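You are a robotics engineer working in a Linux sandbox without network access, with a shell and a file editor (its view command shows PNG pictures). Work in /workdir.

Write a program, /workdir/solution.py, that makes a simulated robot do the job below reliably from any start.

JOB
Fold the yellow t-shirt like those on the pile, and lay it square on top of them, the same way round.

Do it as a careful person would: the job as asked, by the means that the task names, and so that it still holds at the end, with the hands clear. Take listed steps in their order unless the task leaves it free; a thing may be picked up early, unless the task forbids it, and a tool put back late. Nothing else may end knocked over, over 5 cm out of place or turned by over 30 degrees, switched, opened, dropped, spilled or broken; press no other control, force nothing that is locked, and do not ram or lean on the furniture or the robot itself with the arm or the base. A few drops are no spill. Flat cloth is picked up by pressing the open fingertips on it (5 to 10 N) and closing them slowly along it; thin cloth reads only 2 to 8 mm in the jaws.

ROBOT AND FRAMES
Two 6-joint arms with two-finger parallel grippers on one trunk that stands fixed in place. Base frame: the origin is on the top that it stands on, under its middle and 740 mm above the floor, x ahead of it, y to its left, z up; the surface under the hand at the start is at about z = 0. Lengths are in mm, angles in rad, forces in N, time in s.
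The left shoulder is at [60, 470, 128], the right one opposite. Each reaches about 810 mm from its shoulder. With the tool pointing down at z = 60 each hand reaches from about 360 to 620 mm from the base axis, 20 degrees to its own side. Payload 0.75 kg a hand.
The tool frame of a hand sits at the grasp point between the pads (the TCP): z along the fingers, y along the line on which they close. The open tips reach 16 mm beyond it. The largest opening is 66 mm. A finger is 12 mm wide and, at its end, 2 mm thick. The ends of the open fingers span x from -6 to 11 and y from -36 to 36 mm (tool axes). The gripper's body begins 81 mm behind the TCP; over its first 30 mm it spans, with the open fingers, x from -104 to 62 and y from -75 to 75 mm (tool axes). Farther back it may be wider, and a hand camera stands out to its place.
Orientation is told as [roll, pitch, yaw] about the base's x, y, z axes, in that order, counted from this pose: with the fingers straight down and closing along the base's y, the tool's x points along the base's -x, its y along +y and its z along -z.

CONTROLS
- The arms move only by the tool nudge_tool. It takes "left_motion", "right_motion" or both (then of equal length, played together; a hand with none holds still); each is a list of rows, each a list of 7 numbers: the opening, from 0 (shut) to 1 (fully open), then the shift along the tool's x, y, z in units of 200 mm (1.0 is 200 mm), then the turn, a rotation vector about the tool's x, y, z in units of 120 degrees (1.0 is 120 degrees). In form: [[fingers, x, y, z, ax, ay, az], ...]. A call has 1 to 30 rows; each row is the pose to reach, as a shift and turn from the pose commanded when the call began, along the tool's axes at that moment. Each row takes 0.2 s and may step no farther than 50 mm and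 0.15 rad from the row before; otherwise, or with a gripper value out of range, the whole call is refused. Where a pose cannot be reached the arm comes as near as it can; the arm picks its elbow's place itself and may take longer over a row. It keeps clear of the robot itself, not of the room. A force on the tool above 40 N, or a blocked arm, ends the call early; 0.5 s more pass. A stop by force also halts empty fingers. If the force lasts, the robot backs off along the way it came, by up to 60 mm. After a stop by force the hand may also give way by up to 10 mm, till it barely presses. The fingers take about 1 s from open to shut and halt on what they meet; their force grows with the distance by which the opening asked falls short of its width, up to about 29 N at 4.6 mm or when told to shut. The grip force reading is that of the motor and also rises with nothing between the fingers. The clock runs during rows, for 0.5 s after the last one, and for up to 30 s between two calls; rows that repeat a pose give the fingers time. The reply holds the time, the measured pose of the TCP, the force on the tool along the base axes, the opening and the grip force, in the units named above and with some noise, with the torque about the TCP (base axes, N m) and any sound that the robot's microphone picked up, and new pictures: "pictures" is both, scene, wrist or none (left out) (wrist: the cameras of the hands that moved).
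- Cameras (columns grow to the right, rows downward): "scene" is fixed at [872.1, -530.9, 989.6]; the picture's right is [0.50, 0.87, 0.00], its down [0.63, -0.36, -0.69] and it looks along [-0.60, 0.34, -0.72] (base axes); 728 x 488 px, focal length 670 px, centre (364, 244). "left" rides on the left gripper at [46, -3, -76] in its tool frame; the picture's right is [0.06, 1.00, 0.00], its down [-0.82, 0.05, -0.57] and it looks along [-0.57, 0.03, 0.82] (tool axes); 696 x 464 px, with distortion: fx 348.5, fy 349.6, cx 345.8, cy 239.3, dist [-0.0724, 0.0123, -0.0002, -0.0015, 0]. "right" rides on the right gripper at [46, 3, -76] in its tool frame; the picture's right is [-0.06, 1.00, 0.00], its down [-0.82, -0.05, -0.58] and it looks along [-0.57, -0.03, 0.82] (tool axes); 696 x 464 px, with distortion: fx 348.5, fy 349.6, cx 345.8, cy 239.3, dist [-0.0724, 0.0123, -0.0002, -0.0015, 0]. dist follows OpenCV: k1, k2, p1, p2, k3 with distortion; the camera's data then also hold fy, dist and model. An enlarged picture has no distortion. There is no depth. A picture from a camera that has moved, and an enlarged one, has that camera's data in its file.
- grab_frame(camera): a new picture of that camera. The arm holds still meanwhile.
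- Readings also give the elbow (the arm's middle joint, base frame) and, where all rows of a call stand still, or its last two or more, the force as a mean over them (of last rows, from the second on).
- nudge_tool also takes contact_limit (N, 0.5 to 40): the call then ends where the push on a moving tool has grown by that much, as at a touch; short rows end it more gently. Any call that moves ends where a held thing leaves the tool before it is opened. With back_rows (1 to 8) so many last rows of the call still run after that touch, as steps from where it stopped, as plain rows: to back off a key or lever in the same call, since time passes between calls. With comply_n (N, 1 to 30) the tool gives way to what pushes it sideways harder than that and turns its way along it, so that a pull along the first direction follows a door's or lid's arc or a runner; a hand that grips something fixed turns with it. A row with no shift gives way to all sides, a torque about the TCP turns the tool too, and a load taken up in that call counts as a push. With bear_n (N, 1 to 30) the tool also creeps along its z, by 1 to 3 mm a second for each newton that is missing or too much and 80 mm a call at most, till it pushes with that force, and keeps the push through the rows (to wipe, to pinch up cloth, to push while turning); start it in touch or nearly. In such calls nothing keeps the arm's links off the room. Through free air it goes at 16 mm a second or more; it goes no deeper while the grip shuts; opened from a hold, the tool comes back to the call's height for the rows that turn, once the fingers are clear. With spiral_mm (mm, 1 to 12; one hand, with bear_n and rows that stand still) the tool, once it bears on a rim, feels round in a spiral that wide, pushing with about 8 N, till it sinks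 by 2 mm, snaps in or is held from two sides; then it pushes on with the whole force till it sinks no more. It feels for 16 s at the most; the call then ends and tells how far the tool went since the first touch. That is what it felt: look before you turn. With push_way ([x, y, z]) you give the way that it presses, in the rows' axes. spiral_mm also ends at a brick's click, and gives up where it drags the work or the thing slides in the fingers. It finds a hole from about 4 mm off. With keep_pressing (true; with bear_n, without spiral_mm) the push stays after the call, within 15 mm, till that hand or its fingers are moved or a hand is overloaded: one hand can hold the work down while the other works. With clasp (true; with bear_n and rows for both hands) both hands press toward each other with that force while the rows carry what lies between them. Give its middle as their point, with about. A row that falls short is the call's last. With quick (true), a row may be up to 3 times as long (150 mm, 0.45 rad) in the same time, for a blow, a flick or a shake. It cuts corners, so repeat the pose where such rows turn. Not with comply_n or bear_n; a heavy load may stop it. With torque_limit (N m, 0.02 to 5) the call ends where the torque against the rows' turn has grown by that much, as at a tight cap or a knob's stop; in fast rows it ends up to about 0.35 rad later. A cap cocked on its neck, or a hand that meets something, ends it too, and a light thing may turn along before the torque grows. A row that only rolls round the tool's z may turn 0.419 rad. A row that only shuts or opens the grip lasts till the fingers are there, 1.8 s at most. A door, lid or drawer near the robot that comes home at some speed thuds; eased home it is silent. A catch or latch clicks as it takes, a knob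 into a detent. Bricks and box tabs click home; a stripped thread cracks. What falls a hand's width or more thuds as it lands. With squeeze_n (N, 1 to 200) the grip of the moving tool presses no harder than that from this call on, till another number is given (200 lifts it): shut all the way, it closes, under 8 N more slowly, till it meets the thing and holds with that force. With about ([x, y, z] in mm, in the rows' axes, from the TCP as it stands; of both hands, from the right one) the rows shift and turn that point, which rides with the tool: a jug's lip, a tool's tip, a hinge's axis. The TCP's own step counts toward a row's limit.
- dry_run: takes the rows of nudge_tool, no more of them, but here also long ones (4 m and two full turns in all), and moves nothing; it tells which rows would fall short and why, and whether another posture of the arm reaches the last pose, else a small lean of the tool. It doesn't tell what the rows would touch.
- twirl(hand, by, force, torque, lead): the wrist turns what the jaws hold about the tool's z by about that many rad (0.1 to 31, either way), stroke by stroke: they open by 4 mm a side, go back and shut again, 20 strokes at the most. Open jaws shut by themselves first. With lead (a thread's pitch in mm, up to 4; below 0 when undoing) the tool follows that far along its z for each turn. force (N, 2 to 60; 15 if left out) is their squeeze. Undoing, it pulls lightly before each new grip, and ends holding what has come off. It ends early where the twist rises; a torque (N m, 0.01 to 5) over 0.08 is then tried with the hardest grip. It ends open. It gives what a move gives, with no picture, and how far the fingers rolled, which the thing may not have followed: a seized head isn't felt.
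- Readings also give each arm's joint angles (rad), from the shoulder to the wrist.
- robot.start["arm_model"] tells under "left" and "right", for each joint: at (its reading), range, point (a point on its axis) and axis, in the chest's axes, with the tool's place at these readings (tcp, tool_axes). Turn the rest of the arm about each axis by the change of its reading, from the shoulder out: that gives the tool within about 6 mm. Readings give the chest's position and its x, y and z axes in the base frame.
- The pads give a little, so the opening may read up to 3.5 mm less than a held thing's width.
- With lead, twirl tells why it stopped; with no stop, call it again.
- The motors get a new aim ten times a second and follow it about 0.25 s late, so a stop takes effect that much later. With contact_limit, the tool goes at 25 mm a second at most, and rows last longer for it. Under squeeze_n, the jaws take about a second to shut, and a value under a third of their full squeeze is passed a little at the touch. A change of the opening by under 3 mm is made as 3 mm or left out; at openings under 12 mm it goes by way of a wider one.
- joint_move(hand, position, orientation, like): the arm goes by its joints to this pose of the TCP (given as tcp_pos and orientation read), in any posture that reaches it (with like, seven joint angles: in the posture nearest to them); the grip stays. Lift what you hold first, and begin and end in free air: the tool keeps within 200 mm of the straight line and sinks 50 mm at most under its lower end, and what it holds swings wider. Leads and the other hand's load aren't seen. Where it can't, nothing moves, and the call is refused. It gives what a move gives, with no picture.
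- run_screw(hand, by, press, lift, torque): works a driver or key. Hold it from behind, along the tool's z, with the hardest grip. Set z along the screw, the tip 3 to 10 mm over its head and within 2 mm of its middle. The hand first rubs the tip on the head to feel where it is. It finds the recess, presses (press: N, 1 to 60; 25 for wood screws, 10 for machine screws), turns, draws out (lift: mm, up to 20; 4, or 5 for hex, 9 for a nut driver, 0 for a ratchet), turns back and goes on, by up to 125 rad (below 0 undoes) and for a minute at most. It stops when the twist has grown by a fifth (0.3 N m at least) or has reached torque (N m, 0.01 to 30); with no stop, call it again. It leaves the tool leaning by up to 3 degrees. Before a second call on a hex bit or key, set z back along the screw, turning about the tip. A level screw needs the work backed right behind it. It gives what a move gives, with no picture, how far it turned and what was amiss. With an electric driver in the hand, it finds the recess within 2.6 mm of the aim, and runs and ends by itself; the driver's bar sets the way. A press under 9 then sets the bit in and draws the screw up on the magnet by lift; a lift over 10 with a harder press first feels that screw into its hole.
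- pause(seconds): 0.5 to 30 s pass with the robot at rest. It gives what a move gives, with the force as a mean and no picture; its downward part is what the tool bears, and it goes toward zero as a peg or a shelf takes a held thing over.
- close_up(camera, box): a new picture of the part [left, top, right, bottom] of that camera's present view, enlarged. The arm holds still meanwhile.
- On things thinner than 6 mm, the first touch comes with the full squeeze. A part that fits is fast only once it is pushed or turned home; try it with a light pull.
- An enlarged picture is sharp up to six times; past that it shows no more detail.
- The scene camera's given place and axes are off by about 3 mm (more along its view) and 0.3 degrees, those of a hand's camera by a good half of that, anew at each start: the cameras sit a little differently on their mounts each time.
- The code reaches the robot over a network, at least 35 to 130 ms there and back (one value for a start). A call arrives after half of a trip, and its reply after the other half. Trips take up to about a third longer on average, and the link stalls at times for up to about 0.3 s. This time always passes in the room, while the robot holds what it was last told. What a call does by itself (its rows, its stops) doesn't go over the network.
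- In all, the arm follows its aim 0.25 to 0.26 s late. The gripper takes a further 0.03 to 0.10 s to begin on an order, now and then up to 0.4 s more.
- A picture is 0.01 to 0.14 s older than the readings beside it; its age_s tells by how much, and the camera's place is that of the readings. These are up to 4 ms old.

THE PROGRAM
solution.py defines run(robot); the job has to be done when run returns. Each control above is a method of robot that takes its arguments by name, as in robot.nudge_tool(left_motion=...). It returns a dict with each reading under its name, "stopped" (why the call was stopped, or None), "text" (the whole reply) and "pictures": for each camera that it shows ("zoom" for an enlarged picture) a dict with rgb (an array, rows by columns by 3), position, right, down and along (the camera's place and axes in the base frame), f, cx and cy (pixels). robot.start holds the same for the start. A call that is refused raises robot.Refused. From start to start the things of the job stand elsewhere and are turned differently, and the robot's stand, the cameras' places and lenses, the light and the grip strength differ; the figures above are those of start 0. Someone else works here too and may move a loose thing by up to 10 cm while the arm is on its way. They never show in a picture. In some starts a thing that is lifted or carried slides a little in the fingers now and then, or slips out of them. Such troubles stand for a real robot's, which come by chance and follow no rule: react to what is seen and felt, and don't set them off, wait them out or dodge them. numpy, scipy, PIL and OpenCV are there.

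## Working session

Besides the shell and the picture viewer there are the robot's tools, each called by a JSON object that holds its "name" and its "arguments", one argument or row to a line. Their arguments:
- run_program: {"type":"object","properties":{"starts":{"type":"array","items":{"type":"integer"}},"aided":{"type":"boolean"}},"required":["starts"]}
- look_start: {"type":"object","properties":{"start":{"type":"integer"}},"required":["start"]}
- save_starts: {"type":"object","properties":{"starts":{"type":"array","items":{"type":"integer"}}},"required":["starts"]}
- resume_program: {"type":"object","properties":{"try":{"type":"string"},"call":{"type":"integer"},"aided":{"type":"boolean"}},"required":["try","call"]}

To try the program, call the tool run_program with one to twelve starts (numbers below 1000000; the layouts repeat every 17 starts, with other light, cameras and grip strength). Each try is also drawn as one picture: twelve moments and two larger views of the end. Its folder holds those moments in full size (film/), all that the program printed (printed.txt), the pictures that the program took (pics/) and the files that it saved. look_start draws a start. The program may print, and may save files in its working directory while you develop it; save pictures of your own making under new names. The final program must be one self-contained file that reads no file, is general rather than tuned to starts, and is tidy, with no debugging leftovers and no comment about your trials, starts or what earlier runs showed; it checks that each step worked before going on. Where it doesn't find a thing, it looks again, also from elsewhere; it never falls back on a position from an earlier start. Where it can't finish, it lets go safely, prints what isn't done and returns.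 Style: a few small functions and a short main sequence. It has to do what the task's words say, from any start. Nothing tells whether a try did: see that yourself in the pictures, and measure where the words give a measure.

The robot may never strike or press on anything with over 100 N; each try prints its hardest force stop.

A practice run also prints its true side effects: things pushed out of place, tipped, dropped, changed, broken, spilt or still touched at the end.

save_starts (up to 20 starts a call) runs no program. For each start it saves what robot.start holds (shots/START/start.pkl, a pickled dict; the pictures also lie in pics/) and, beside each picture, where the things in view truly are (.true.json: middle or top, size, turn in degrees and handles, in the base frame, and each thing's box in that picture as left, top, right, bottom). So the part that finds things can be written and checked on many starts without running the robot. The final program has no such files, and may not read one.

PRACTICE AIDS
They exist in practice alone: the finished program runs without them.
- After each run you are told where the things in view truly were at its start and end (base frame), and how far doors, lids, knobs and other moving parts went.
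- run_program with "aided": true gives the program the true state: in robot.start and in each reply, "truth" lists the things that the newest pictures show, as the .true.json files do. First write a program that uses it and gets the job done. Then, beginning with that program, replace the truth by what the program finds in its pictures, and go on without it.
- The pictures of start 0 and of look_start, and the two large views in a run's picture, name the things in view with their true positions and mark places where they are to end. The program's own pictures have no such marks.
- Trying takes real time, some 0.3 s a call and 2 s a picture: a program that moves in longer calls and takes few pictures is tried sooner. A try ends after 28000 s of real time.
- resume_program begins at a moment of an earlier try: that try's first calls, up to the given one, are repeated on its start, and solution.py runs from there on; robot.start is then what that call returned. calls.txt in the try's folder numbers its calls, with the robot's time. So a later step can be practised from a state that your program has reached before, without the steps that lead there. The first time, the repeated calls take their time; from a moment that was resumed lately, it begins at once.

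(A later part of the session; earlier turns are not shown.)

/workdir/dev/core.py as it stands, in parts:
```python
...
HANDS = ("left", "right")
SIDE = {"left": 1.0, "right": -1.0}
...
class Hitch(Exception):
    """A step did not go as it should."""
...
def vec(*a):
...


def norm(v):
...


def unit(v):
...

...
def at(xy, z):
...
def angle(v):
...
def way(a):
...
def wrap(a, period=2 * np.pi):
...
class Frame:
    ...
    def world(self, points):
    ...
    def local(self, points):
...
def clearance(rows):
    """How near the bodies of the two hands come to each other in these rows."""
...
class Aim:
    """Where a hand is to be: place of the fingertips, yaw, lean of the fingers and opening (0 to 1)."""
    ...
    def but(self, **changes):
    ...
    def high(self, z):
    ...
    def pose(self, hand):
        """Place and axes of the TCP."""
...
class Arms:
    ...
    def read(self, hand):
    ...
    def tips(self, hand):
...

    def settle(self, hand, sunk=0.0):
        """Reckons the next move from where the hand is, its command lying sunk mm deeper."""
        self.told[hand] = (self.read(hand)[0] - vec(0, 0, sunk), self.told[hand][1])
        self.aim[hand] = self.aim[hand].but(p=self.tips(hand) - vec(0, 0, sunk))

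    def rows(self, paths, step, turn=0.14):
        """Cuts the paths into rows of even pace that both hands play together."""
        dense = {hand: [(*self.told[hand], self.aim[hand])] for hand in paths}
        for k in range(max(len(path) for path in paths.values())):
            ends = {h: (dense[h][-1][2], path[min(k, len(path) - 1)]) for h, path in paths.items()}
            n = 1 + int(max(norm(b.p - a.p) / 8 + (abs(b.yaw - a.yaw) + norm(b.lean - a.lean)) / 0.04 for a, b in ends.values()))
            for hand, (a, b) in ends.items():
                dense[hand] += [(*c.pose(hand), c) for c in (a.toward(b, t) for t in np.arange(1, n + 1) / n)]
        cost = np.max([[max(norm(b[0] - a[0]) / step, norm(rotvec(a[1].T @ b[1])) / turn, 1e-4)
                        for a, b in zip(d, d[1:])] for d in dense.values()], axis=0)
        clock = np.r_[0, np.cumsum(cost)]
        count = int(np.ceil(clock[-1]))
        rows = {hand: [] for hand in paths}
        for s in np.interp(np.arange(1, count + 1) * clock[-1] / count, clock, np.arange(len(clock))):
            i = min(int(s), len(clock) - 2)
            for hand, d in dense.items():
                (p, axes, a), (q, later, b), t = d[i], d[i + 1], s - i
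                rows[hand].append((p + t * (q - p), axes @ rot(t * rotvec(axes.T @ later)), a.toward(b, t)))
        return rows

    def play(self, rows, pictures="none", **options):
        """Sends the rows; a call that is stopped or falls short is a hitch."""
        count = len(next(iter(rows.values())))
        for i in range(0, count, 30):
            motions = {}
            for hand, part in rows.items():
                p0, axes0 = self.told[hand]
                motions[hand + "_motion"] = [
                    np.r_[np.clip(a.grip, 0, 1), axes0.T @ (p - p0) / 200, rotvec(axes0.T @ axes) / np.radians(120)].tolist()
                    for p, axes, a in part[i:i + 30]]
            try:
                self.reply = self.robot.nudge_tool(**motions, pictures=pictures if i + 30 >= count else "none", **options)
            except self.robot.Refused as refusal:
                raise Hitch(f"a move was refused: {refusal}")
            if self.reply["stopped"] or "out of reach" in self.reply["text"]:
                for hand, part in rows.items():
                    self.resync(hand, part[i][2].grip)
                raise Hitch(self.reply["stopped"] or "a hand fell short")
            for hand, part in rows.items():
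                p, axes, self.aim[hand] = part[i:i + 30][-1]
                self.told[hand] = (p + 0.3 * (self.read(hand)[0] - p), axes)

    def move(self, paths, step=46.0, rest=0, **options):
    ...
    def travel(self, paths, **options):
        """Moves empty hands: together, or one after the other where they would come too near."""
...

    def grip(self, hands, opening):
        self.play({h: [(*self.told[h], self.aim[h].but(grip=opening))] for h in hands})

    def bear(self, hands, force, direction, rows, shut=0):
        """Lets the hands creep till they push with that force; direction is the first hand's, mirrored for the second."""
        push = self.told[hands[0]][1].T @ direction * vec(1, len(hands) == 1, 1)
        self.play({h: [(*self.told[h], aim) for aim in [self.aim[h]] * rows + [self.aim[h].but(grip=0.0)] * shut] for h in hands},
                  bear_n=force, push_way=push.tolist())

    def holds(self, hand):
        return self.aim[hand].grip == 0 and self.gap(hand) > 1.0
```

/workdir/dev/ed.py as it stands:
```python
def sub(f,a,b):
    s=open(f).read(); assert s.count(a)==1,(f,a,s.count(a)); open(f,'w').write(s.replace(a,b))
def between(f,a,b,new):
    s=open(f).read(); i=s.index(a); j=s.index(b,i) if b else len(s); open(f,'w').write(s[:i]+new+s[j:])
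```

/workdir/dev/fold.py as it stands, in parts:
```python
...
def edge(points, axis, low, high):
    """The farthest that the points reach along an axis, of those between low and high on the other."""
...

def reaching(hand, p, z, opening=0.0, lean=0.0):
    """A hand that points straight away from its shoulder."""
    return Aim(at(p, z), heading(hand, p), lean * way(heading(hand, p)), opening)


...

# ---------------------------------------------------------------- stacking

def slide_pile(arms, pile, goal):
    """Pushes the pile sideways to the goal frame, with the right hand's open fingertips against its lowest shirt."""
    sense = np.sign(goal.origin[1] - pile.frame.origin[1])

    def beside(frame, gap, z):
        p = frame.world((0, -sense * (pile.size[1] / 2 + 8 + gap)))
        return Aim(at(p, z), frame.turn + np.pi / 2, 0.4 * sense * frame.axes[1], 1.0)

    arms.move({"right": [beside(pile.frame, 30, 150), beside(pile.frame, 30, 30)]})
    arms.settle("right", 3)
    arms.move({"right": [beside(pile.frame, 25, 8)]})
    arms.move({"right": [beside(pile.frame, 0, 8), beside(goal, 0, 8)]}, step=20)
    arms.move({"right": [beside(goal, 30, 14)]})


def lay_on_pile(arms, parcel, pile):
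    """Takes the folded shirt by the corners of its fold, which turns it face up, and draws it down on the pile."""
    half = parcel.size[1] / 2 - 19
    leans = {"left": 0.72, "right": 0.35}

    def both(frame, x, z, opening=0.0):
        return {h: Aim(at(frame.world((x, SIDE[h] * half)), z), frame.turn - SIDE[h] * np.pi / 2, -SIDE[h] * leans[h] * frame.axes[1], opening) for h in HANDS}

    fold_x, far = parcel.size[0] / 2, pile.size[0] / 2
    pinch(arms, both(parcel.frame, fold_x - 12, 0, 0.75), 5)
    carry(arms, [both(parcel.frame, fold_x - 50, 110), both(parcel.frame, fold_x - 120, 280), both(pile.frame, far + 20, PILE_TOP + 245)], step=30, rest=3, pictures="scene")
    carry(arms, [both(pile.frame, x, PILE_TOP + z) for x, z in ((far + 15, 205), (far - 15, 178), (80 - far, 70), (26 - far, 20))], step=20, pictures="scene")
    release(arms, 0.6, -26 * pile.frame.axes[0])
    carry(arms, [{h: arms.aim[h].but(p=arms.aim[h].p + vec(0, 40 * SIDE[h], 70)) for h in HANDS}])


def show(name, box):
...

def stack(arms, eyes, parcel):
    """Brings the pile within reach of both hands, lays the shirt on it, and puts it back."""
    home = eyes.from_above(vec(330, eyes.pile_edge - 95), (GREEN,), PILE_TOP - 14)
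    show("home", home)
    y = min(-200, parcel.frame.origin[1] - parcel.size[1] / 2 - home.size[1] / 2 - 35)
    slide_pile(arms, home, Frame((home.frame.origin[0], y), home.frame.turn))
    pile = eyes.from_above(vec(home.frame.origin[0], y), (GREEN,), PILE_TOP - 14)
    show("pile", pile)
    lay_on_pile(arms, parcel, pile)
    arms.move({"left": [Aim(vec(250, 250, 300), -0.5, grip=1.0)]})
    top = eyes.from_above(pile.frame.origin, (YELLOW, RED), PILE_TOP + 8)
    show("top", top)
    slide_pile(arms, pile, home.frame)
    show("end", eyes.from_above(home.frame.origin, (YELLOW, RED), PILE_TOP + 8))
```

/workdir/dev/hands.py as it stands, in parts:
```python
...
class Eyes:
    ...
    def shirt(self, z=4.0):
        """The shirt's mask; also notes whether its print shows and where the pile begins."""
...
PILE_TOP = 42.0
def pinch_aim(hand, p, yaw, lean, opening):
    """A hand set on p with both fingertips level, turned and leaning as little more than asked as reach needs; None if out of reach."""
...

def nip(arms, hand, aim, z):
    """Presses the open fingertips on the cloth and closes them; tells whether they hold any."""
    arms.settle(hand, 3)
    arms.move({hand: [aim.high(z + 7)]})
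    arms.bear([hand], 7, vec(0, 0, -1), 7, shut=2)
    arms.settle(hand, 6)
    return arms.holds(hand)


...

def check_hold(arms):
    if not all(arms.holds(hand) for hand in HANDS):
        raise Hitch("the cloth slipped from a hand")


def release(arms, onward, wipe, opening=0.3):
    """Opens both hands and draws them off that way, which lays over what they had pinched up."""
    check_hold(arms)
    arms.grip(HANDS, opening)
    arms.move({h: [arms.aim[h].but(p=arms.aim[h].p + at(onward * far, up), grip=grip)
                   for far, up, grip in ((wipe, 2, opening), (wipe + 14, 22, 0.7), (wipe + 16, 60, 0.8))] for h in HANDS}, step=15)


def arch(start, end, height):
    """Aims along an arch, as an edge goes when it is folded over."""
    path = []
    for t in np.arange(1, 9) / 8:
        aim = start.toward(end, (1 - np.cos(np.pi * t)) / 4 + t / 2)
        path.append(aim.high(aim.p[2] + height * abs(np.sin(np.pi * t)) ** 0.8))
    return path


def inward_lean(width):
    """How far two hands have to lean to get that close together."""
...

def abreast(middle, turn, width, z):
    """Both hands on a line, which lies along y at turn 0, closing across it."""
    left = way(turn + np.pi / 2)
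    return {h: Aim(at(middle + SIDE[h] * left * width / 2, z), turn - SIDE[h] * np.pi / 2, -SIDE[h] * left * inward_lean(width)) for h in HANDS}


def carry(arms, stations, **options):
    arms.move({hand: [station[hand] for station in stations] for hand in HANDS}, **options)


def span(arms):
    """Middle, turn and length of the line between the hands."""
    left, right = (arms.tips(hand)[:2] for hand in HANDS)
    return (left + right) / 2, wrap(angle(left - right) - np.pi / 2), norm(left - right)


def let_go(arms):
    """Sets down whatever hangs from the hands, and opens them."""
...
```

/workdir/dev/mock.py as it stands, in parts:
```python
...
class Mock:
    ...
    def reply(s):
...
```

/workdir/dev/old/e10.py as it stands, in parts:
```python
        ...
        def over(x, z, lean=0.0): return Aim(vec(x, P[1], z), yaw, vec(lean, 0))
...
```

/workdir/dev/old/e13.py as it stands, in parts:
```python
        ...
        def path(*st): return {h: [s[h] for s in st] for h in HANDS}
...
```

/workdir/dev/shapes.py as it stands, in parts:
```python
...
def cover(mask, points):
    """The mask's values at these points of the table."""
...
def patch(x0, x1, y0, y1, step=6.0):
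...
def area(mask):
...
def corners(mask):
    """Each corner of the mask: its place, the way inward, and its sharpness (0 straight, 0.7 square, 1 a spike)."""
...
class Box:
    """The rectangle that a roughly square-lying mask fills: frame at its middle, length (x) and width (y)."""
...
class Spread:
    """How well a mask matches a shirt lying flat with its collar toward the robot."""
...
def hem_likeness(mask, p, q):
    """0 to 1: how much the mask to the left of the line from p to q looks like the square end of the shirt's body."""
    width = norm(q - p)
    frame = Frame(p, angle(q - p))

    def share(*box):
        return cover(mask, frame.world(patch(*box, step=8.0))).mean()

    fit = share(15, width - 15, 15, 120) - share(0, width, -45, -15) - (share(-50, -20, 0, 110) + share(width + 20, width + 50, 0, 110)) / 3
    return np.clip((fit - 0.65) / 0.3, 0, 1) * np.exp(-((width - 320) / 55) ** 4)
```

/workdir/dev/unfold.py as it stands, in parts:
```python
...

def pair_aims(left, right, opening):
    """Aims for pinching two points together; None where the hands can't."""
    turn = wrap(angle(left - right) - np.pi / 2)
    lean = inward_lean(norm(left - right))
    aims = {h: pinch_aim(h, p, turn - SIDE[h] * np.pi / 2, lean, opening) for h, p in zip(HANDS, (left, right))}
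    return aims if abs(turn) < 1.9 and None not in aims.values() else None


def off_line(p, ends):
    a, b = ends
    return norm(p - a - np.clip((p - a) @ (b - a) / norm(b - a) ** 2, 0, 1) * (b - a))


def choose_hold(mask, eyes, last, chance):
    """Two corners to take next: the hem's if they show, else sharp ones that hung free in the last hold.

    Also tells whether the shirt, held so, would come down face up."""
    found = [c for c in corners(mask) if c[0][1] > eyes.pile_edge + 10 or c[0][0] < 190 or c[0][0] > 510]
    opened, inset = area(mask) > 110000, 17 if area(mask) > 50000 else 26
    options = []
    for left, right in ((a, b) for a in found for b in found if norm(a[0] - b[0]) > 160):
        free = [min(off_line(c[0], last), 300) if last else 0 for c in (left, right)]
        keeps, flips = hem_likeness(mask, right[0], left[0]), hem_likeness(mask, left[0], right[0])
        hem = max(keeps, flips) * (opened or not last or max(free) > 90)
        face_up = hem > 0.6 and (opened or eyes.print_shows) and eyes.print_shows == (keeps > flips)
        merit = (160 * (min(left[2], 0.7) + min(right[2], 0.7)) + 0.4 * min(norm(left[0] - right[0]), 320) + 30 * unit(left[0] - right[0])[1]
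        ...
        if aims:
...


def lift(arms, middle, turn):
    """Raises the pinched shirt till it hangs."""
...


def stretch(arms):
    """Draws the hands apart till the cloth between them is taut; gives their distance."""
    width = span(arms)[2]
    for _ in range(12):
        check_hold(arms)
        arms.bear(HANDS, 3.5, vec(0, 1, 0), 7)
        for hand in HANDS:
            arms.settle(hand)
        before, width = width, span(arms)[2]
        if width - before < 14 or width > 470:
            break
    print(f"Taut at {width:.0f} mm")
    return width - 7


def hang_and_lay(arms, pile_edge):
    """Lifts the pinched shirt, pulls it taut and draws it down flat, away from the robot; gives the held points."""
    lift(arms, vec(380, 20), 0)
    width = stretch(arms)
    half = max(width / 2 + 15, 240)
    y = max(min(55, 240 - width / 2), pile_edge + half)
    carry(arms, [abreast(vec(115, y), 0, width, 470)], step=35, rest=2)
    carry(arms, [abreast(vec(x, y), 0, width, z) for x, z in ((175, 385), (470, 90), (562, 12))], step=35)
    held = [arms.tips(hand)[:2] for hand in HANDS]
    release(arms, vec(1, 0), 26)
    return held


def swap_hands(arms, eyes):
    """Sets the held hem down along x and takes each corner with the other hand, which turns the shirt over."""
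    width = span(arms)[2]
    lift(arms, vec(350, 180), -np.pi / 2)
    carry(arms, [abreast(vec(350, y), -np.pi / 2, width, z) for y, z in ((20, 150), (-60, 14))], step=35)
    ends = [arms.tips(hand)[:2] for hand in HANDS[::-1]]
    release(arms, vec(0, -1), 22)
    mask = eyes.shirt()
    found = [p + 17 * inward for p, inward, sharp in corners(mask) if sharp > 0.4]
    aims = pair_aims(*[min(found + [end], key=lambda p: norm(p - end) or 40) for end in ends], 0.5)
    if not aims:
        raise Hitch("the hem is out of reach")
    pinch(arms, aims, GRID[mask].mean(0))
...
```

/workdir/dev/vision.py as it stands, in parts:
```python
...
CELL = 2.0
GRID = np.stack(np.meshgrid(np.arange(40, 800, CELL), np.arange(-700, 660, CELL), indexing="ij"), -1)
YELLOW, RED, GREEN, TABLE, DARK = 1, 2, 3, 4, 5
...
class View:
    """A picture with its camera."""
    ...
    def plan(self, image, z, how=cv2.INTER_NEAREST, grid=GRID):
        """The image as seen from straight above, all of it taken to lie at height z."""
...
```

```bash
cd /workdir/dev; python3 - <<'E'
from ed import *
between('shapes.py','    fit = share(15',None,'''    flanks = sum(weight * share(x, x + 30, y, y + 105) for x in (-50, width + 20) for y, weight in ((0, 0.3), (105, 0.07)))
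    flaws = 3 * (1 - share(15, width - 15, 15, 120)) + 0.5 * share(0, width, -45, -15) + flanks
    return np.clip(1.1 - 3.1 * flaws, 0, 1) * np.exp(-((width - 285) / 54) ** 4)


def drift(view, mask, p):
    """How far from where the mask has it the cloth round p lies in a close view, and how well the two then agree."""
    near = p + np.stack(np.meshgrid(*[np.arange(-44, 45, CELL)] * 2, indexing="ij"), -1)
    kind = view.plan(view.kind, 5.0, grid=near)
    seen = np.isin(kind, (YELLOW, RED)) * 1.0 - (kind == TABLE)
    shifts = patch(-20, 21, -20, 21, step=2.0)
    fits = np.array([np.sum(seen * (2 * cover(mask, near - shift) - 1)) for shift in shifts]) / (np.abs(seen).sum() + 1)
    best = np.argmax(fits - 2e-4 * np.sum(shifts ** 2, axis=1))
    return shifts[best], fits[best]
''')
between('core.py','    def settle(','    def rows(','''    def settle(self, hands):
        """Reckons the next move from where the hands are, so that it makes up for their lag."""
        for hand in hands:
            self.told[hand] = (self.read(hand)[0], self.told[hand][1])
            self.aim[hand] = self.aim[hand].but(p=self.tips(hand))

''')
sub('core.py','''                self.told[hand] = (p + 0.3 * (self.read(hand)[0] - p), axes)''','''                self.told[hand] = (p + learn * (self.read(hand)[0] - p), axes)''')
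sub('core.py','def play(self, rows, pictures="none", **options):','def play(self, rows, pictures="none", learn=0.3, **options):')
between('core.py','    def grip(','    def holds(','''    def grip(self, hands, opening):
        self.play({h: [(*self.told[h], self.aim[h].but(grip=opening))] * 2 for h in hands}, learn=0)

    def part(self, force):
        """Lets the hands creep apart for a while, till they pull with that force."""
        push = self.told["left"][1].T @ vec(0, 1, 0) * vec(1, 1, 1)
        self.play({h: [(*self.told[h], self.aim[h])] * 7 for h in HANDS}, bear_n=force, push_way=push.tolist())
        self.settle(HANDS)

    def pressure(self, hand):
        return self.reply[hand + "_wrist_force"][2]

''')
between('hands.py','def nip(','def check_hold(','''def press(arms, aims, z):
    """Presses the fingertips on what lies under them, with about 7 N."""
    arms.settle(aims)
    for depth in (9, 14, 19):
        arms.move({h: [aim.high(z - depth)] for h, aim in aims.items()}, step=25, rest=1, learn=0)
        aims = {h: aim for h, aim in aims.items() if arms.pressure(h) < 7.5}
        if not aims:
            break


def pinch(arms, aims, mask, z=0.0):
    """Takes the cloth with each hand; one that comes away empty tries again, nearer to the cloth's middle."""
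    if None in aims.values():
        raise Hitch("the cloth is out of reach")
    arms.travel({h: [aim.high(z + 105), aim.high(z + 34)] for h, aim in aims.items()}, rest=1, pictures="wrist")
    for hand, aim in aims.items():
        shift, fit = drift(View(arms.reply["pictures"][hand]), mask, aim.p[:2])
        print(f"~drift {hand} {shift} {fit:.2f}")
        if fit > 0.8:
            aims[hand] = aim.but(p=aim.p + at(shift, 0))
    for _ in range(3):
        press(arms, aims, z)
        arms.grip(aims, 0.0)
        aims = {h: aim.but(p=aim.p + at(10 * unit(GRID[mask].mean(0) - aim.p[:2]), 0), grip=aim.grip + 0.1) for h, aim in aims.items() if not arms.holds(h)}
        if not aims:
            return
        print("miss", *aims)
        arms.grip(aims, 0.6)
        arms.move({h: [arms.aim[h].high(z + 60), aim.high(z + 34)] for h, aim in aims.items()}, rest=1)
    raise Hitch("a pinch missed the cloth")


''')
between('hands.py','def release(','def arch(','''def set_down(arms, paths, step):
    """Carries the cloth along the paths, and makes up for what the hands lag at the end."""
    arms.move({h: path[:-1] + [path[-1].high(path[-1].p[2] + 14)] for h, path in paths.items()}, step=step)
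    arms.settle(paths)
    arms.move({h: path[-1:] for h, path in paths.items()}, learn=0)
    print("~down", {h: (arms.tips(h) - paths[h][-1].p).round().tolist() for h in paths})
    check_hold(arms)


def release(arms, onward, wipe):
    """Opens both hands and draws them off that way, which lays over what they had pinched up."""
    arms.grip(HANDS, 0.3)
    arms.move({h: [arms.aim[h].but(p=arms.aim[h].p + at(onward * far, up), grip=grip)
                   for far, up, grip in ((wipe, 2, 0.3), (wipe + 14, 26, 0.7), (wipe + 16, 70, 0.8))] for h in HANDS}, step=15)


''')
sub('hands.py','''def abreast(middle, turn, width, z):''','''def abreast(middle, turn, width, z, lean=0.0):''')
sub('hands.py','''-SIDE[h] * left * inward_lean(width))''','''-SIDE[h] * left * max(lean, inward_lean(width)))''')
between('hands.py','def carry(','def span(','''def by_hand(stations):
    return {hand: [station[hand] for station in stations] for hand in HANDS}


def carry(arms, stations, **options):
    arms.move(by_hand(stations), **options)


''')
between('unfold.py','def pair_aims(','def off_line(','''def pair_aims(left, right):
    """Aims for pinching two points together; None where the hands can't."""
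    turn = wrap(angle(left - right) - np.pi / 2)
    lean = inward_lean(norm(left - right))
    aims = {h: pinch_aim(h, p, turn - SIDE[h] * np.pi / 2, lean, 0.5) for h, p in zip(HANDS, (left, right))}
    if abs(turn) > 1.9 or None in aims.values() or clearance({h: [(*aim.pose(h), aim)] for h, aim in aims.items()}) < 45:
        return None
    return aims


''')
between('unfold.py','def choose_hold(','def lift(','''def holds_on_offer(mask, eyes, last, chance):
    """Pairs of corners, the best first: the hem's if they show, else sharp ones that hung free in the last hold.

    With each comes whether it is the hem, and whether the shirt, held so, would come down face up."""
    found = [c for c in corners(mask) if c[0][1] > eyes.pile_edge + 10 or not 190 < c[0][0] < 510]
    opened, inset = area(mask) > 110000, 15 if area(mask) > 50000 else 26
    options = []
    for left, right in ((a, b) for a in found for b in found if norm(a[0] - b[0]) > 160):
        free = [min(off_line(c[0], last), 300) if last else 100 for c in (left, right)]
        keeps, flips = hem_likeness(mask, right[0], left[0]), hem_likeness(mask, left[0], right[0])
        hem = max(keeps, flips)
        face_up = hem > 0.5 and (opened or eyes.print_shows) and eyes.print_shows == (keeps > flips)
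        hem *= max(free) > 90 or (opened and face_up)
        merit = (160 * (min(left[2], 0.7) + min(right[2], 0.7)) + 0.4 * min(norm(left[0] - right[0]), 320) + 30 * unit(left[0] - right[0])[1]
                 + 0.5 * sum(free) + 700 * hem * (hem > 0.25) - 70 * face_up + chance())
        ends = [c[0] + inset * c[1] for c in (left, right)]
        if hem > 0.5:
            inward = way(angle(left[0] - right[0]) + np.sign(keeps - flips) * np.pi / 2)
            ends = [end - 3 * inward for end in ends]
        options.append((merit, ends, hem, face_up))
    return [option[1:] for option in sorted(options, key=lambda option: -option[0])]


def fetch(arms, mask, corner):
    """Slides a corner that only one hand reaches toward the middle."""
    hand = HANDS[bool(corner[1] < 0)]
    aim = pinch_aim(hand, corner, 0.0, 0, 0.5)
    pinch(arms, {hand: aim}, mask)
    goal = aim.but(p=vec(max(corner[0] - 40, 200), 175 * SIDE[hand], 16), grip=0.0)
    arms.move({hand: [arms.aim[hand].high(16), goal]}, step=20)
    arms.grip([hand], 0.7)


def take_hold(arms, eyes, mask, last, chance):
    """Pinches the best pair of corners in reach; tells whether it has done so, and whether the hands need swapping."""
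    offers = holds_on_offer(mask, eyes, last, chance)
    for rank, (ends, hem, face_up) in enumerate(offers):
        if rank == 2 and offers[0][1] > 0.5:
            corner = min(offers[0][0], key=lambda end: end[0])
            if abs(corner[1]) > 200:
                print("fetch", corner.round())
                fetch(arms, mask, corner)
                return False, False
        aims = pair_aims(*ends)
        if aims:
            print(f"Taking {ends[0].round()} and {ends[1].round()}, hem likeness {hem:.2f}{'U' * int(face_up)}")
            pinch(arms, aims, mask)
            return True, face_up
    raise Hitch("no two corners of the shirt are in reach")


''')
between('unfold.py','def stretch(',None,'''def stretch(arms):
    """Draws the hands apart till the cloth between them is taut; gives their distance."""
    width = span(arms)[2]
    for _ in range(12):
        check_hold(arms)
        arms.part(3.5)
        before, width = width, span(arms)[2]
        if width - before < 14 or width > 480:
            break
    print(f"Taut at {width:.0f} mm")
    return width - 7


def hang_and_lay(arms, pile_edge):
    """Lifts the pinched shirt, pulls it taut and draws it down flat, away from the robot; gives the held points."""
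    lift(arms, vec(380, 20), 0)
    width = stretch(arms)
    y = max(15, pile_edge + 245) if width < 330 else max(0, pile_edge + width / 2 + 20)
    carry(arms, [abreast(vec(115, y), 0, width, 470)], step=35, rest=2)
    set_down(arms, by_hand([abreast(vec(x, y), 0, width, z, lean) for x, z, lean in ((175, 385, 0), (470, 90, 0.3), (560, 13, 0.35))]), 35)
    held = [arms.tips(hand)[:2] for hand in HANDS]
    release(arms, vec(1, 0), 26)
    return held


def swap_hands(arms, eyes):
    """Sets the held hem down along x and takes each corner with the other hand, which turns the shirt over."""
    width = span(arms)[2]
    lift(arms, vec(350, 180), -np.pi / 2)
    set_down(arms, by_hand([abreast(vec(350, y), -np.pi / 2, width, z) for y, z in ((20, 150), (-60, 14))]), 35)
    ends = [arms.tips(hand)[:2] for hand in HANDS[::-1]]
    release(arms, vec(0, -1), 22)
    mask = eyes.shirt()
    found = [p + 14 * inward for p, inward, sharp in corners(mask) if sharp > 0.4]
    aims = pair_aims(*[min(found + [end], key=lambda p: norm(p - end) or 40) for end in ends])
    if not aims:
        raise Hitch("the hem is out of reach")
    pinch(arms, aims, mask)


def spread_out(arms, eyes):
    """Works the shirt flat, face down, its collar toward the robot; gives its mask and frame."""
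    last, misses, dice = None, 0, np.random.default_rng(int(arms.reply["time_s"] * 10))
    for _ in range(ROUNDS):
        try:
            mask = eyes.shirt()
            spread = Spread(mask)
            print(f"bare {spread.bare:.3f} collar {spread.bare_collar:.0f} stray {spread.stray:.2f} short {spread.short:.0f} print {eyes.print_shows}")
            if spread.bare < 0.012 and spread.stray < 0.01 and spread.bare_collar < 20 and spread.short < 22 and not eyes.print_shows:
                return mask, spread.frame
            taken, face_up = take_hold(arms, eyes, mask, last, lambda: dice.normal(0, 1 + 25 * misses))
            if face_up:
                swap_hands(arms, eyes)
            if taken:
                last, misses = hang_and_lay(arms, eyes.pile_edge), 0
        except Hitch as hitch:
            print("Trying again:", hitch)
            misses += 1
            let_go(arms)
    raise Hitch("the shirt would not lie flat")
''')
between('fold.py','def reaching(','# ---------------------------------------------------------------- stacking','''def fold_sleeves(arms, mask, frame):
    """Pulls the shoulders smooth by the sleeves, and lays the sleeves in over the back."""
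    aims = {}
    for hand in HANDS:
        flip = vec(1, SIDE[hand])
        points = frame.local(GRID[mask]) * flip
        points = points[points[:, 0] < -235]
        x = points[points[:, 1] > points[:, 1].max() - 14, 0].mean()
        aims[hand] = pinch_aim(hand, frame.world(vec(x, edge(points, 1, x - 5, x + 5) - 6) * flip), frame.turn, 0, 0.5)
    pinch(arms, aims, mask)
    carry(arms, [{h: arms.aim[h].high(22) for h in HANDS}])
    stretch(arms)
    paths = {}
    for hand in HANDS:
        x, y = frame.local(arms.tips(hand)[:2]) * vec(1, SIDE[hand])
        print("~sleeve", hand, round(x), round(y))
        to = min(2 * 178 - y + 14, y - 6) if P["sleeves"] == "in" else y - 6
        paths[hand] = arch(arms.aim[hand], Aim(at(frame.world((x, to * SIDE[hand])), 16), frame.turn), 0.35 * (y - to))
    set_down(arms, paths, 20)
    arms.grip(HANDS, 0.75)


def fold_side(arms, mask, frame, own, half):
    """Turns the side that lies toward the hand own over the line half mm from the shirt's middle."""
    other, flip = HANDS[own == "left"], vec(1, SIDE[own])
    points = frame.local(GRID[mask]) * flip
    side = edge(points, 1, -60, -25)
    aims = {own: pinch_aim(own, frame.world(vec(edge(points, 0, side - 40, side - 10) - 20, side - 5) * flip), frame.turn, 0, 0.45)}
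    for y in np.arange(edge(points, 1, -400, -280) - 14, 130, -5):
        spot = vec(9 - edge(points * vec(-1, 1), 0, y - 4, y + 4), y)
        aims[other] = pinch_aim(other, frame.world(spot * flip), frame.turn + SIDE[own] * 0.9, 0, 0.5)
        if aims[other]:
            break
    pinch(arms, dict(aims), mask)
    paths = {}
    for hand, slack in ((own, 2), (other, 14)):
        x, y = frame.local(arms.tips(hand)[:2]) * flip
        print("~side", hand, round(x), round(y))
        end = Aim(at(frame.world(vec(x, 2 * half - y + slack) * flip), 20), 2 * frame.turn - aims[hand].yaw)
        paths[hand] = arch(arms.aim[hand].high(8), end, 0.85 * (y - half))
    set_down(arms, paths, 25)
    release(arms, -SIDE[own] * frame.axes[1], 12)


def fold_hem(arms, mask, strip, length):
    """Lays the hem end of the strip over toward the collar, so that what is left is length long."""
    points = strip.frame.local(GRID[mask])
    collar = -edge(points * vec(-1, 1), 0, -80, 80)
    aims, paths = {}, {}
    for hand in HANDS:
        flip = vec(1, SIDE[hand])
        side = edge(points * flip, 1, strip.size[0] / 2 - 60, strip.size[0] / 2 - 25)
        spot = vec(edge(points * flip, 0, side - 32, side - 8) - 9, side - 18) * flip
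        aims[hand] = pinch_aim(hand, strip.frame.world(spot), strip.frame.turn - SIDE[hand] * np.pi / 2, 0.65, 0.6)
    pinch(arms, dict(aims), mask, 3)
    for hand in HANDS:
        x, y = strip.frame.local(arms.tips(hand)[:2])
        print("~hem", hand, round(x), round(y))
        yaw = 2 * strip.frame.turn - SIDE[hand] * np.pi - aims[hand].yaw
        end = Aim(at(strip.frame.world((2 * (collar + length) - x + 30, y)), 26), yaw, 0.65 * way(strip.frame.turn - SIDE[hand] * np.pi / 2))
        paths[hand] = arch(arms.aim[hand].high(10), end, 145)
    set_down(arms, paths, 30)
    release(arms, -strip.frame.axes[0], 10)


def fold(arms, eyes, mask, frame, size):
    """Sides in, hem up; gives the box round the folded shirt."""
    if P["sleeves"]:
        fold_sleeves(arms, mask, frame)
        mask = eyes.shirt()
        frame = Spread(mask).frame
    for hand in HANDS[::-1]:
        fold_side(arms, mask, frame, hand, size[1] / 2)
        mask = eyes.shirt(8)
    strip = Box(mask)
    show("strip", strip)
    fold_hem(arms, mask, strip, size[0])
    mask = eyes.shirt(14)
    show("parcel", Box(mask))
    return mask


''')
sub('fold.py','''    arms.settle("right", 3)\n    arms.move({"right": [beside(pile.frame, 25, 8)]})''','''    arms.settle(["right"])\n    arms.move({"right": [beside(pile.frame, 25, 10)]})''')
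sub('fold.py','def lay_on_pile(arms, parcel, pile):','def lay_on_pile(arms, mask, pile):')
sub('fold.py','    half = parcel.size[1] / 2 - 19','    parcel = Box(mask)\n    half = parcel.size[1] / 2 - 19')
sub('fold.py','0, 0.75), 5)','0, 0.75), mask, 5)')
sub('fold.py','''    carry(arms, [both(pile.frame, x, PILE_TOP + z) for x, z in ((far + 15, 205), (far - 15, 178), (80 - far, 70), (26 - far, 20))], step=20, pictures="scene")
    release(arms, 0.6, -26 * pile.frame.axes[0])
''','''    set_down(arms, by_hand([both(pile.frame, x, PILE_TOP + z) for x, z in ((far + 15, 205), (far - 15, 178), (80 - far, 70), (26 - far, 16))]), 20)
    arms.grip(HANDS, 0.6)
    carry(arms, [{h: arms.aim[h].but(p=arms.aim[h].p + at(-26 * pile.frame.axes[0], 4)) for h in HANDS}], step=15)
''')
sub('fold.py','def stack(arms, eyes, parcel):','def stack(arms, eyes, mask):')
sub('fold.py','    show("home", home)','    show("home", home)\n    parcel = Box(mask)')
sub('fold.py','lay_on_pile(arms, parcel, pile)\n    arms','lay_on_pile(arms, mask, pile)\n    arms')
s=open('core.py').read().replace(' * vec(1, 1, 1)',' * vec(1, 1, 1)'); open('core.py','w').write(s)
E
grep -n "push = " core.py; git --version 2>/dev/null
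```

```text
239:        push = self.told["left"][1].T @ vec(0, 1, 0) * vec(1, 1, 1)
```

```bash
cd /workdir/dev; wc -l *.py; cat core.py
```

```text
  247 core.py
   29 dbg.py
    4 ed.py
    8 f1.py
   10 f2.py
    8 f3.py
   17 f4.py
  148 fold.py
  164 hands.py
   27 hem.py
    6 look.py
   40 mock.py
   31 mock2.py
    6 mockrun.py
   17 mont.py
   46 off.py
   19 pin.py
    7 rows.py
    9 sc.py
  129 shapes.py
   15 strip.py
    9 sv.py
    4 tv.py
  137 unfold.py
    8 variant.py
  126 vision.py
 1271 total
import cv2
import numpy as np
from scipy import ndimage, optimize
from scipy.spatial.transform import Rotation

HANDS = ("left", "right")
SIDE = {"left": 1.0, "right": -1.0}
FINGERS_DOWN = np.diag([-1.0, 1.0, -1.0])
UPPER_ARM, FOREARM, WRIST_TO_TIPS, TCP_TO_TIPS = 305.9, 300.0, 216.0, 16.0
HULL = np.array([(x, y, z) for x, y in ((-104, 0), (-50, 0), (0, -75), (0, 75), (62, 0)) for z in (-81, -120)] + [(0, 0, 0), (0, 0, -200)])


class Hitch(Exception):
    """A step did not go as it should."""


# ---------------------------------------------------------------- geometry

def vec(*a):
    return np.array(a, float)


def norm(v):
    return float(np.linalg.norm(v))


def unit(v):
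    return v / (np.linalg.norm(v, axis=-1, keepdims=True) + 1e-9)


def rot(v):
    return Rotation.from_rotvec(v).as_matrix()


def rotvec(m):
    return Rotation.from_matrix(m).as_rotvec()


def at(xy, z):
    return vec(xy[0], xy[1], z)


def angle(v):
    return np.arctan2(v[1], v[0])


def way(a):
    return vec(np.cos(a), np.sin(a))


def wrap(a, period=2 * np.pi):
    return (a + period / 2) % period - period / 2


class Frame:
    """A level frame: an origin, and a turn from the base's axes."""

    def __init__(self, origin, turn):
        self.origin, self.turn = np.array(origin, float), turn
        self.axes = np.array([way(turn), way(turn + np.pi / 2)])

    def world(self, points):
        return self.origin + np.asarray(points, float) @ self.axes

    def local(self, points):
        return (points - self.origin) @ self.axes.T


# ---------------------------------------------------------------- arms

def shoulder(hand):
    return vec(60, 470 * SIDE[hand], 128)


def heading(hand, p):
    return angle(p[:2] - shoulder(hand)[:2])


def joints(hand, tips, axes):
    """Joint angles for a pose of the fingertips, or None where the wrist is out of reach."""
    w = tips - WRIST_TO_TIPS * axes[:, 2] - shoulder(hand)
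    span = norm(w)
    if not 170 < span < 605:
        return None
    bend = np.arccos((span ** 2 - UPPER_ARM ** 2 - FOREARM ** 2) / (2 * UPPER_ARM * FOREARM))
    lean = np.arctan2(np.hypot(w[0], w[1]), w[2]) - np.arctan2(FOREARM * np.sin(bend), UPPER_ARM + FOREARM * np.cos(bend))
    m = (rot(vec(0, 0, angle(w))) @ rot(vec(0, lean + bend, 0))).T @ axes
    return vec(angle(w), lean - 0.197, bend + 0.197, np.arctan2(m[1, 2], m[0, 2]),
               np.arccos(np.clip(m[2, 2], -1, 1)), np.arctan2(m[2, 1], -m[2, 0]))


def tool_axes(yaw, lean):
    """Fingers down and turned by yaw, the tips then swung toward the level vector lean by its length."""
    return rot(vec(lean[1], -lean[0], 0)) @ rot(vec(0, 0, yaw)) @ FINGERS_DOWN


def eased(hand, p, yaw, lean):
    """The asked lean, with as little added as keeps the wrist off the trunk and brings p within reach."""
    wrist = p - WRIST_TO_TIPS * tool_axes(yaw, lean)[:, 2] - shoulder(hand)
    lean = lean - vec(max(0.28 * abs(wrist[1]) - wrist[0], 0) / WRIST_TO_TIPS, 0)
    out = way(heading(hand, p))

    def fits(extra):
        q = joints(hand, p, tool_axes(yaw, lean + extra * out))
        return q is not None and q[2] > 0.52 and q[4] < 2.1

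    if fits(0):
        return lean
    high = next((t for t in np.arange(0.1, 2.3, 0.1) if fits(t)), None)
    if high is None:
        d = p - shoulder(hand)
        return out * np.arctan2(np.hypot(d[0], d[1]), -d[2])
    low = high - 0.1
    for _ in range(5):
        mid = (low + high) / 2
        low, high = (low, mid) if fits(mid) else (mid, high)
    return lean + high * out


def clearance(rows):
    """How near the bodies of the two hands come to each other in these rows."""
    hulls = [np.array([p + HULL @ axes.T for p, axes, _ in part]) for part in rows.values()]
    return np.linalg.norm(hulls[0][:, :, None] - hulls[1][:, None], axis=-1).min() if len(hulls) == 2 else np.inf


class Aim:
    """Where a hand is to be: place of the fingertips, yaw, lean of the fingers and opening (0 to 1)."""

    def __init__(self, p, yaw, lean=(0, 0), grip=0.0):
        self.p, self.yaw, self.lean, self.grip = np.array(p, float), yaw, np.array(lean, float), grip

    def but(self, **changes):
        return Aim(**{**vars(self), **changes})

    def high(self, z):
        return self.but(p=at(self.p, z))

    def toward(self, other, t):
        return Aim(**{k: v + t * (vars(other)[k] - v) for k, v in vars(self).items()})

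    def pose(self, hand):
        """Place and axes of the TCP."""
        axes = tool_axes(self.yaw, eased(hand, self.p, self.yaw, self.lean))
        return self.p - TCP_TO_TIPS * axes[:, 2], axes


class Arms:
    """Moves the hands along lists of aims and keeps track of what they were last told."""

    def __init__(self, robot):
        self.robot, self.reply = robot, robot.start
        self.aim, self.told = {}, {}
        for hand in HANDS:
            self.resync(hand, 1.0 if self.gap(hand) > 15 else 0.0)

    def gap(self, hand):
        return self.reply[hand + "_finger_gap"]

    def read(self, hand):
        turn = Rotation.from_euler("xyz", self.reply[hand + "_orientation"]).as_matrix()
        return vec(*self.reply[hand + "_tcp_pos"]), turn @ FINGERS_DOWN

    def tips(self, hand):
        p, axes = self.read(hand)
        return p + TCP_TO_TIPS * axes[:, 2]

    def resync(self, hand, grip):
        """Takes the readings for what the hand was told."""
        p, axes = self.told[hand] = self.read(hand)
        lean = unit(axes[:2, 2]) * np.arccos(np.clip(-axes[2, 2], -1, 1))
        upright = rot(vec(-lean[1], lean[0], 0)) @ axes
        yaw = heading(hand, p) + wrap(angle(-upright[:, 0]) - heading(hand, p))
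        self.aim[hand] = Aim(self.tips(hand), yaw, lean, grip)

    def settle(self, hands):
        """Reckons the next move from where the hands are, so that it makes up for their lag."""
        for hand in hands:
            self.told[hand] = (self.read(hand)[0], self.told[hand][1])
            self.aim[hand] = self.aim[hand].but(p=self.tips(hand))

    def rows(self, paths, step, turn=0.14):
        """Cuts the paths into rows of even pace that both hands play together."""
        dense = {hand: [(*self.told[hand], self.aim[hand])] for hand in paths}
        for k in range(max(len(path) for path in paths.values())):
            ends = {h: (dense[h][-1][2], path[min(k, len(path) - 1)]) for h, path in paths.items()}
            n = 1 + int(max(norm(b.p - a.p) / 8 + (abs(b.yaw - a.yaw) + norm(b.lean - a.lean)) / 0.04 for a, b in ends.values()))
            for hand, (a, b) in ends.items():
                dense[hand] += [(*c.pose(hand), c) for c in (a.toward(b, t) for t in np.arange(1, n + 1) / n)]
        cost = np.max([[max(norm(b[0] - a[0]) / step, norm(rotvec(a[1].T @ b[1])) / turn, 1e-4)
                        for a, b in zip(d, d[1:])] for d in dense.values()], axis=0)
        clock = np.r_[0, np.cumsum(cost)]
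        count = int(np.ceil(clock[-1]))
        rows = {hand: [] for hand in paths}
        for s in np.interp(np.arange(1, count + 1) * clock[-1] / count, clock, np.arange(len(clock))):
            i = min(int(s), len(clock) - 2)
            for hand, d in dense.items():
                (p, axes, a), (q, later, b), t = d[i], d[i + 1], s - i
                rows[hand].append((p + t * (q - p), axes @ rot(t * rotvec(axes.T @ later)), a.toward(b, t)))
        return rows

    def play(self, rows, pictures="none", learn=0.3, **options):
        """Sends the rows; a call that is stopped or falls short is a hitch."""
        count = len(next(iter(rows.values())))
        for i in range(0, count, 30):
            motions = {}
            for hand, part in rows.items():
                p0, axes0 = self.told[hand]
                motions[hand + "_motion"] = [
                    np.r_[np.clip(a.grip, 0, 1), axes0.T @ (p - p0) / 200, rotvec(axes0.T @ axes) / np.radians(120)].tolist()
                    for p, axes, a in part[i:i + 30]]
            try:
                self.reply = self.robot.nudge_tool(**motions, pictures=pictures if i + 30 >= count else "none", **options)
            except self.robot.Refused as refusal:
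                raise Hitch(f"a move was refused: {refusal}")
            if self.reply["stopped"] or "out of reach" in self.reply["text"]:
                for hand, part in rows.items():
                    self.resync(hand, part[i][2].grip)
                raise Hitch(self.reply["stopped"] or "a hand fell short")
            for hand, part in rows.items():
                p, axes, self.aim[hand] = part[i:i + 30][-1]
                self.told[hand] = (p + learn * (self.read(hand)[0] - p), axes)

    def move(self, paths, step=46.0, rest=0, **options):
        rows = self.rows(paths, step)
        self.play({hand: part + part[-1:] * rest for hand, part in rows.items()}, **options)

    def travel(self, paths, **options):
        """Moves empty hands: together, or one after the other where they would come too near."""
        orders = [paths]
        if len(paths) == 2:
            orders += [{a: paths[a], b: [self.aim[b]] * len(paths[a]) + paths[b]} for a, b in (HANDS, HANDS[::-1])]
        self.move(max(orders, key=lambda order: min(clearance(self.rows(order, 46.0)), 55)), **options)

    def grip(self, hands, opening):
        self.play({h: [(*self.told[h], self.aim[h].but(grip=opening))] * 2 for h in hands}, learn=0)

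    def part(self, force):
        """Lets the hands creep apart for a while, till they pull with that force."""
        push = self.told["left"][1].T @ vec(0, 1, 0) * vec(1, 1, 1)
        self.play({h: [(*self.told[h], self.aim[h])] * 7 for h in HANDS}, bear_n=force, push_way=push.tolist())
        self.settle(HANDS)

    def pressure(self, hand):
        return self.reply[hand + "_wrist_force"][2]

    def holds(self, hand):
        return self.aim[hand].grip == 0 and self.gap(hand) > 1.0
```

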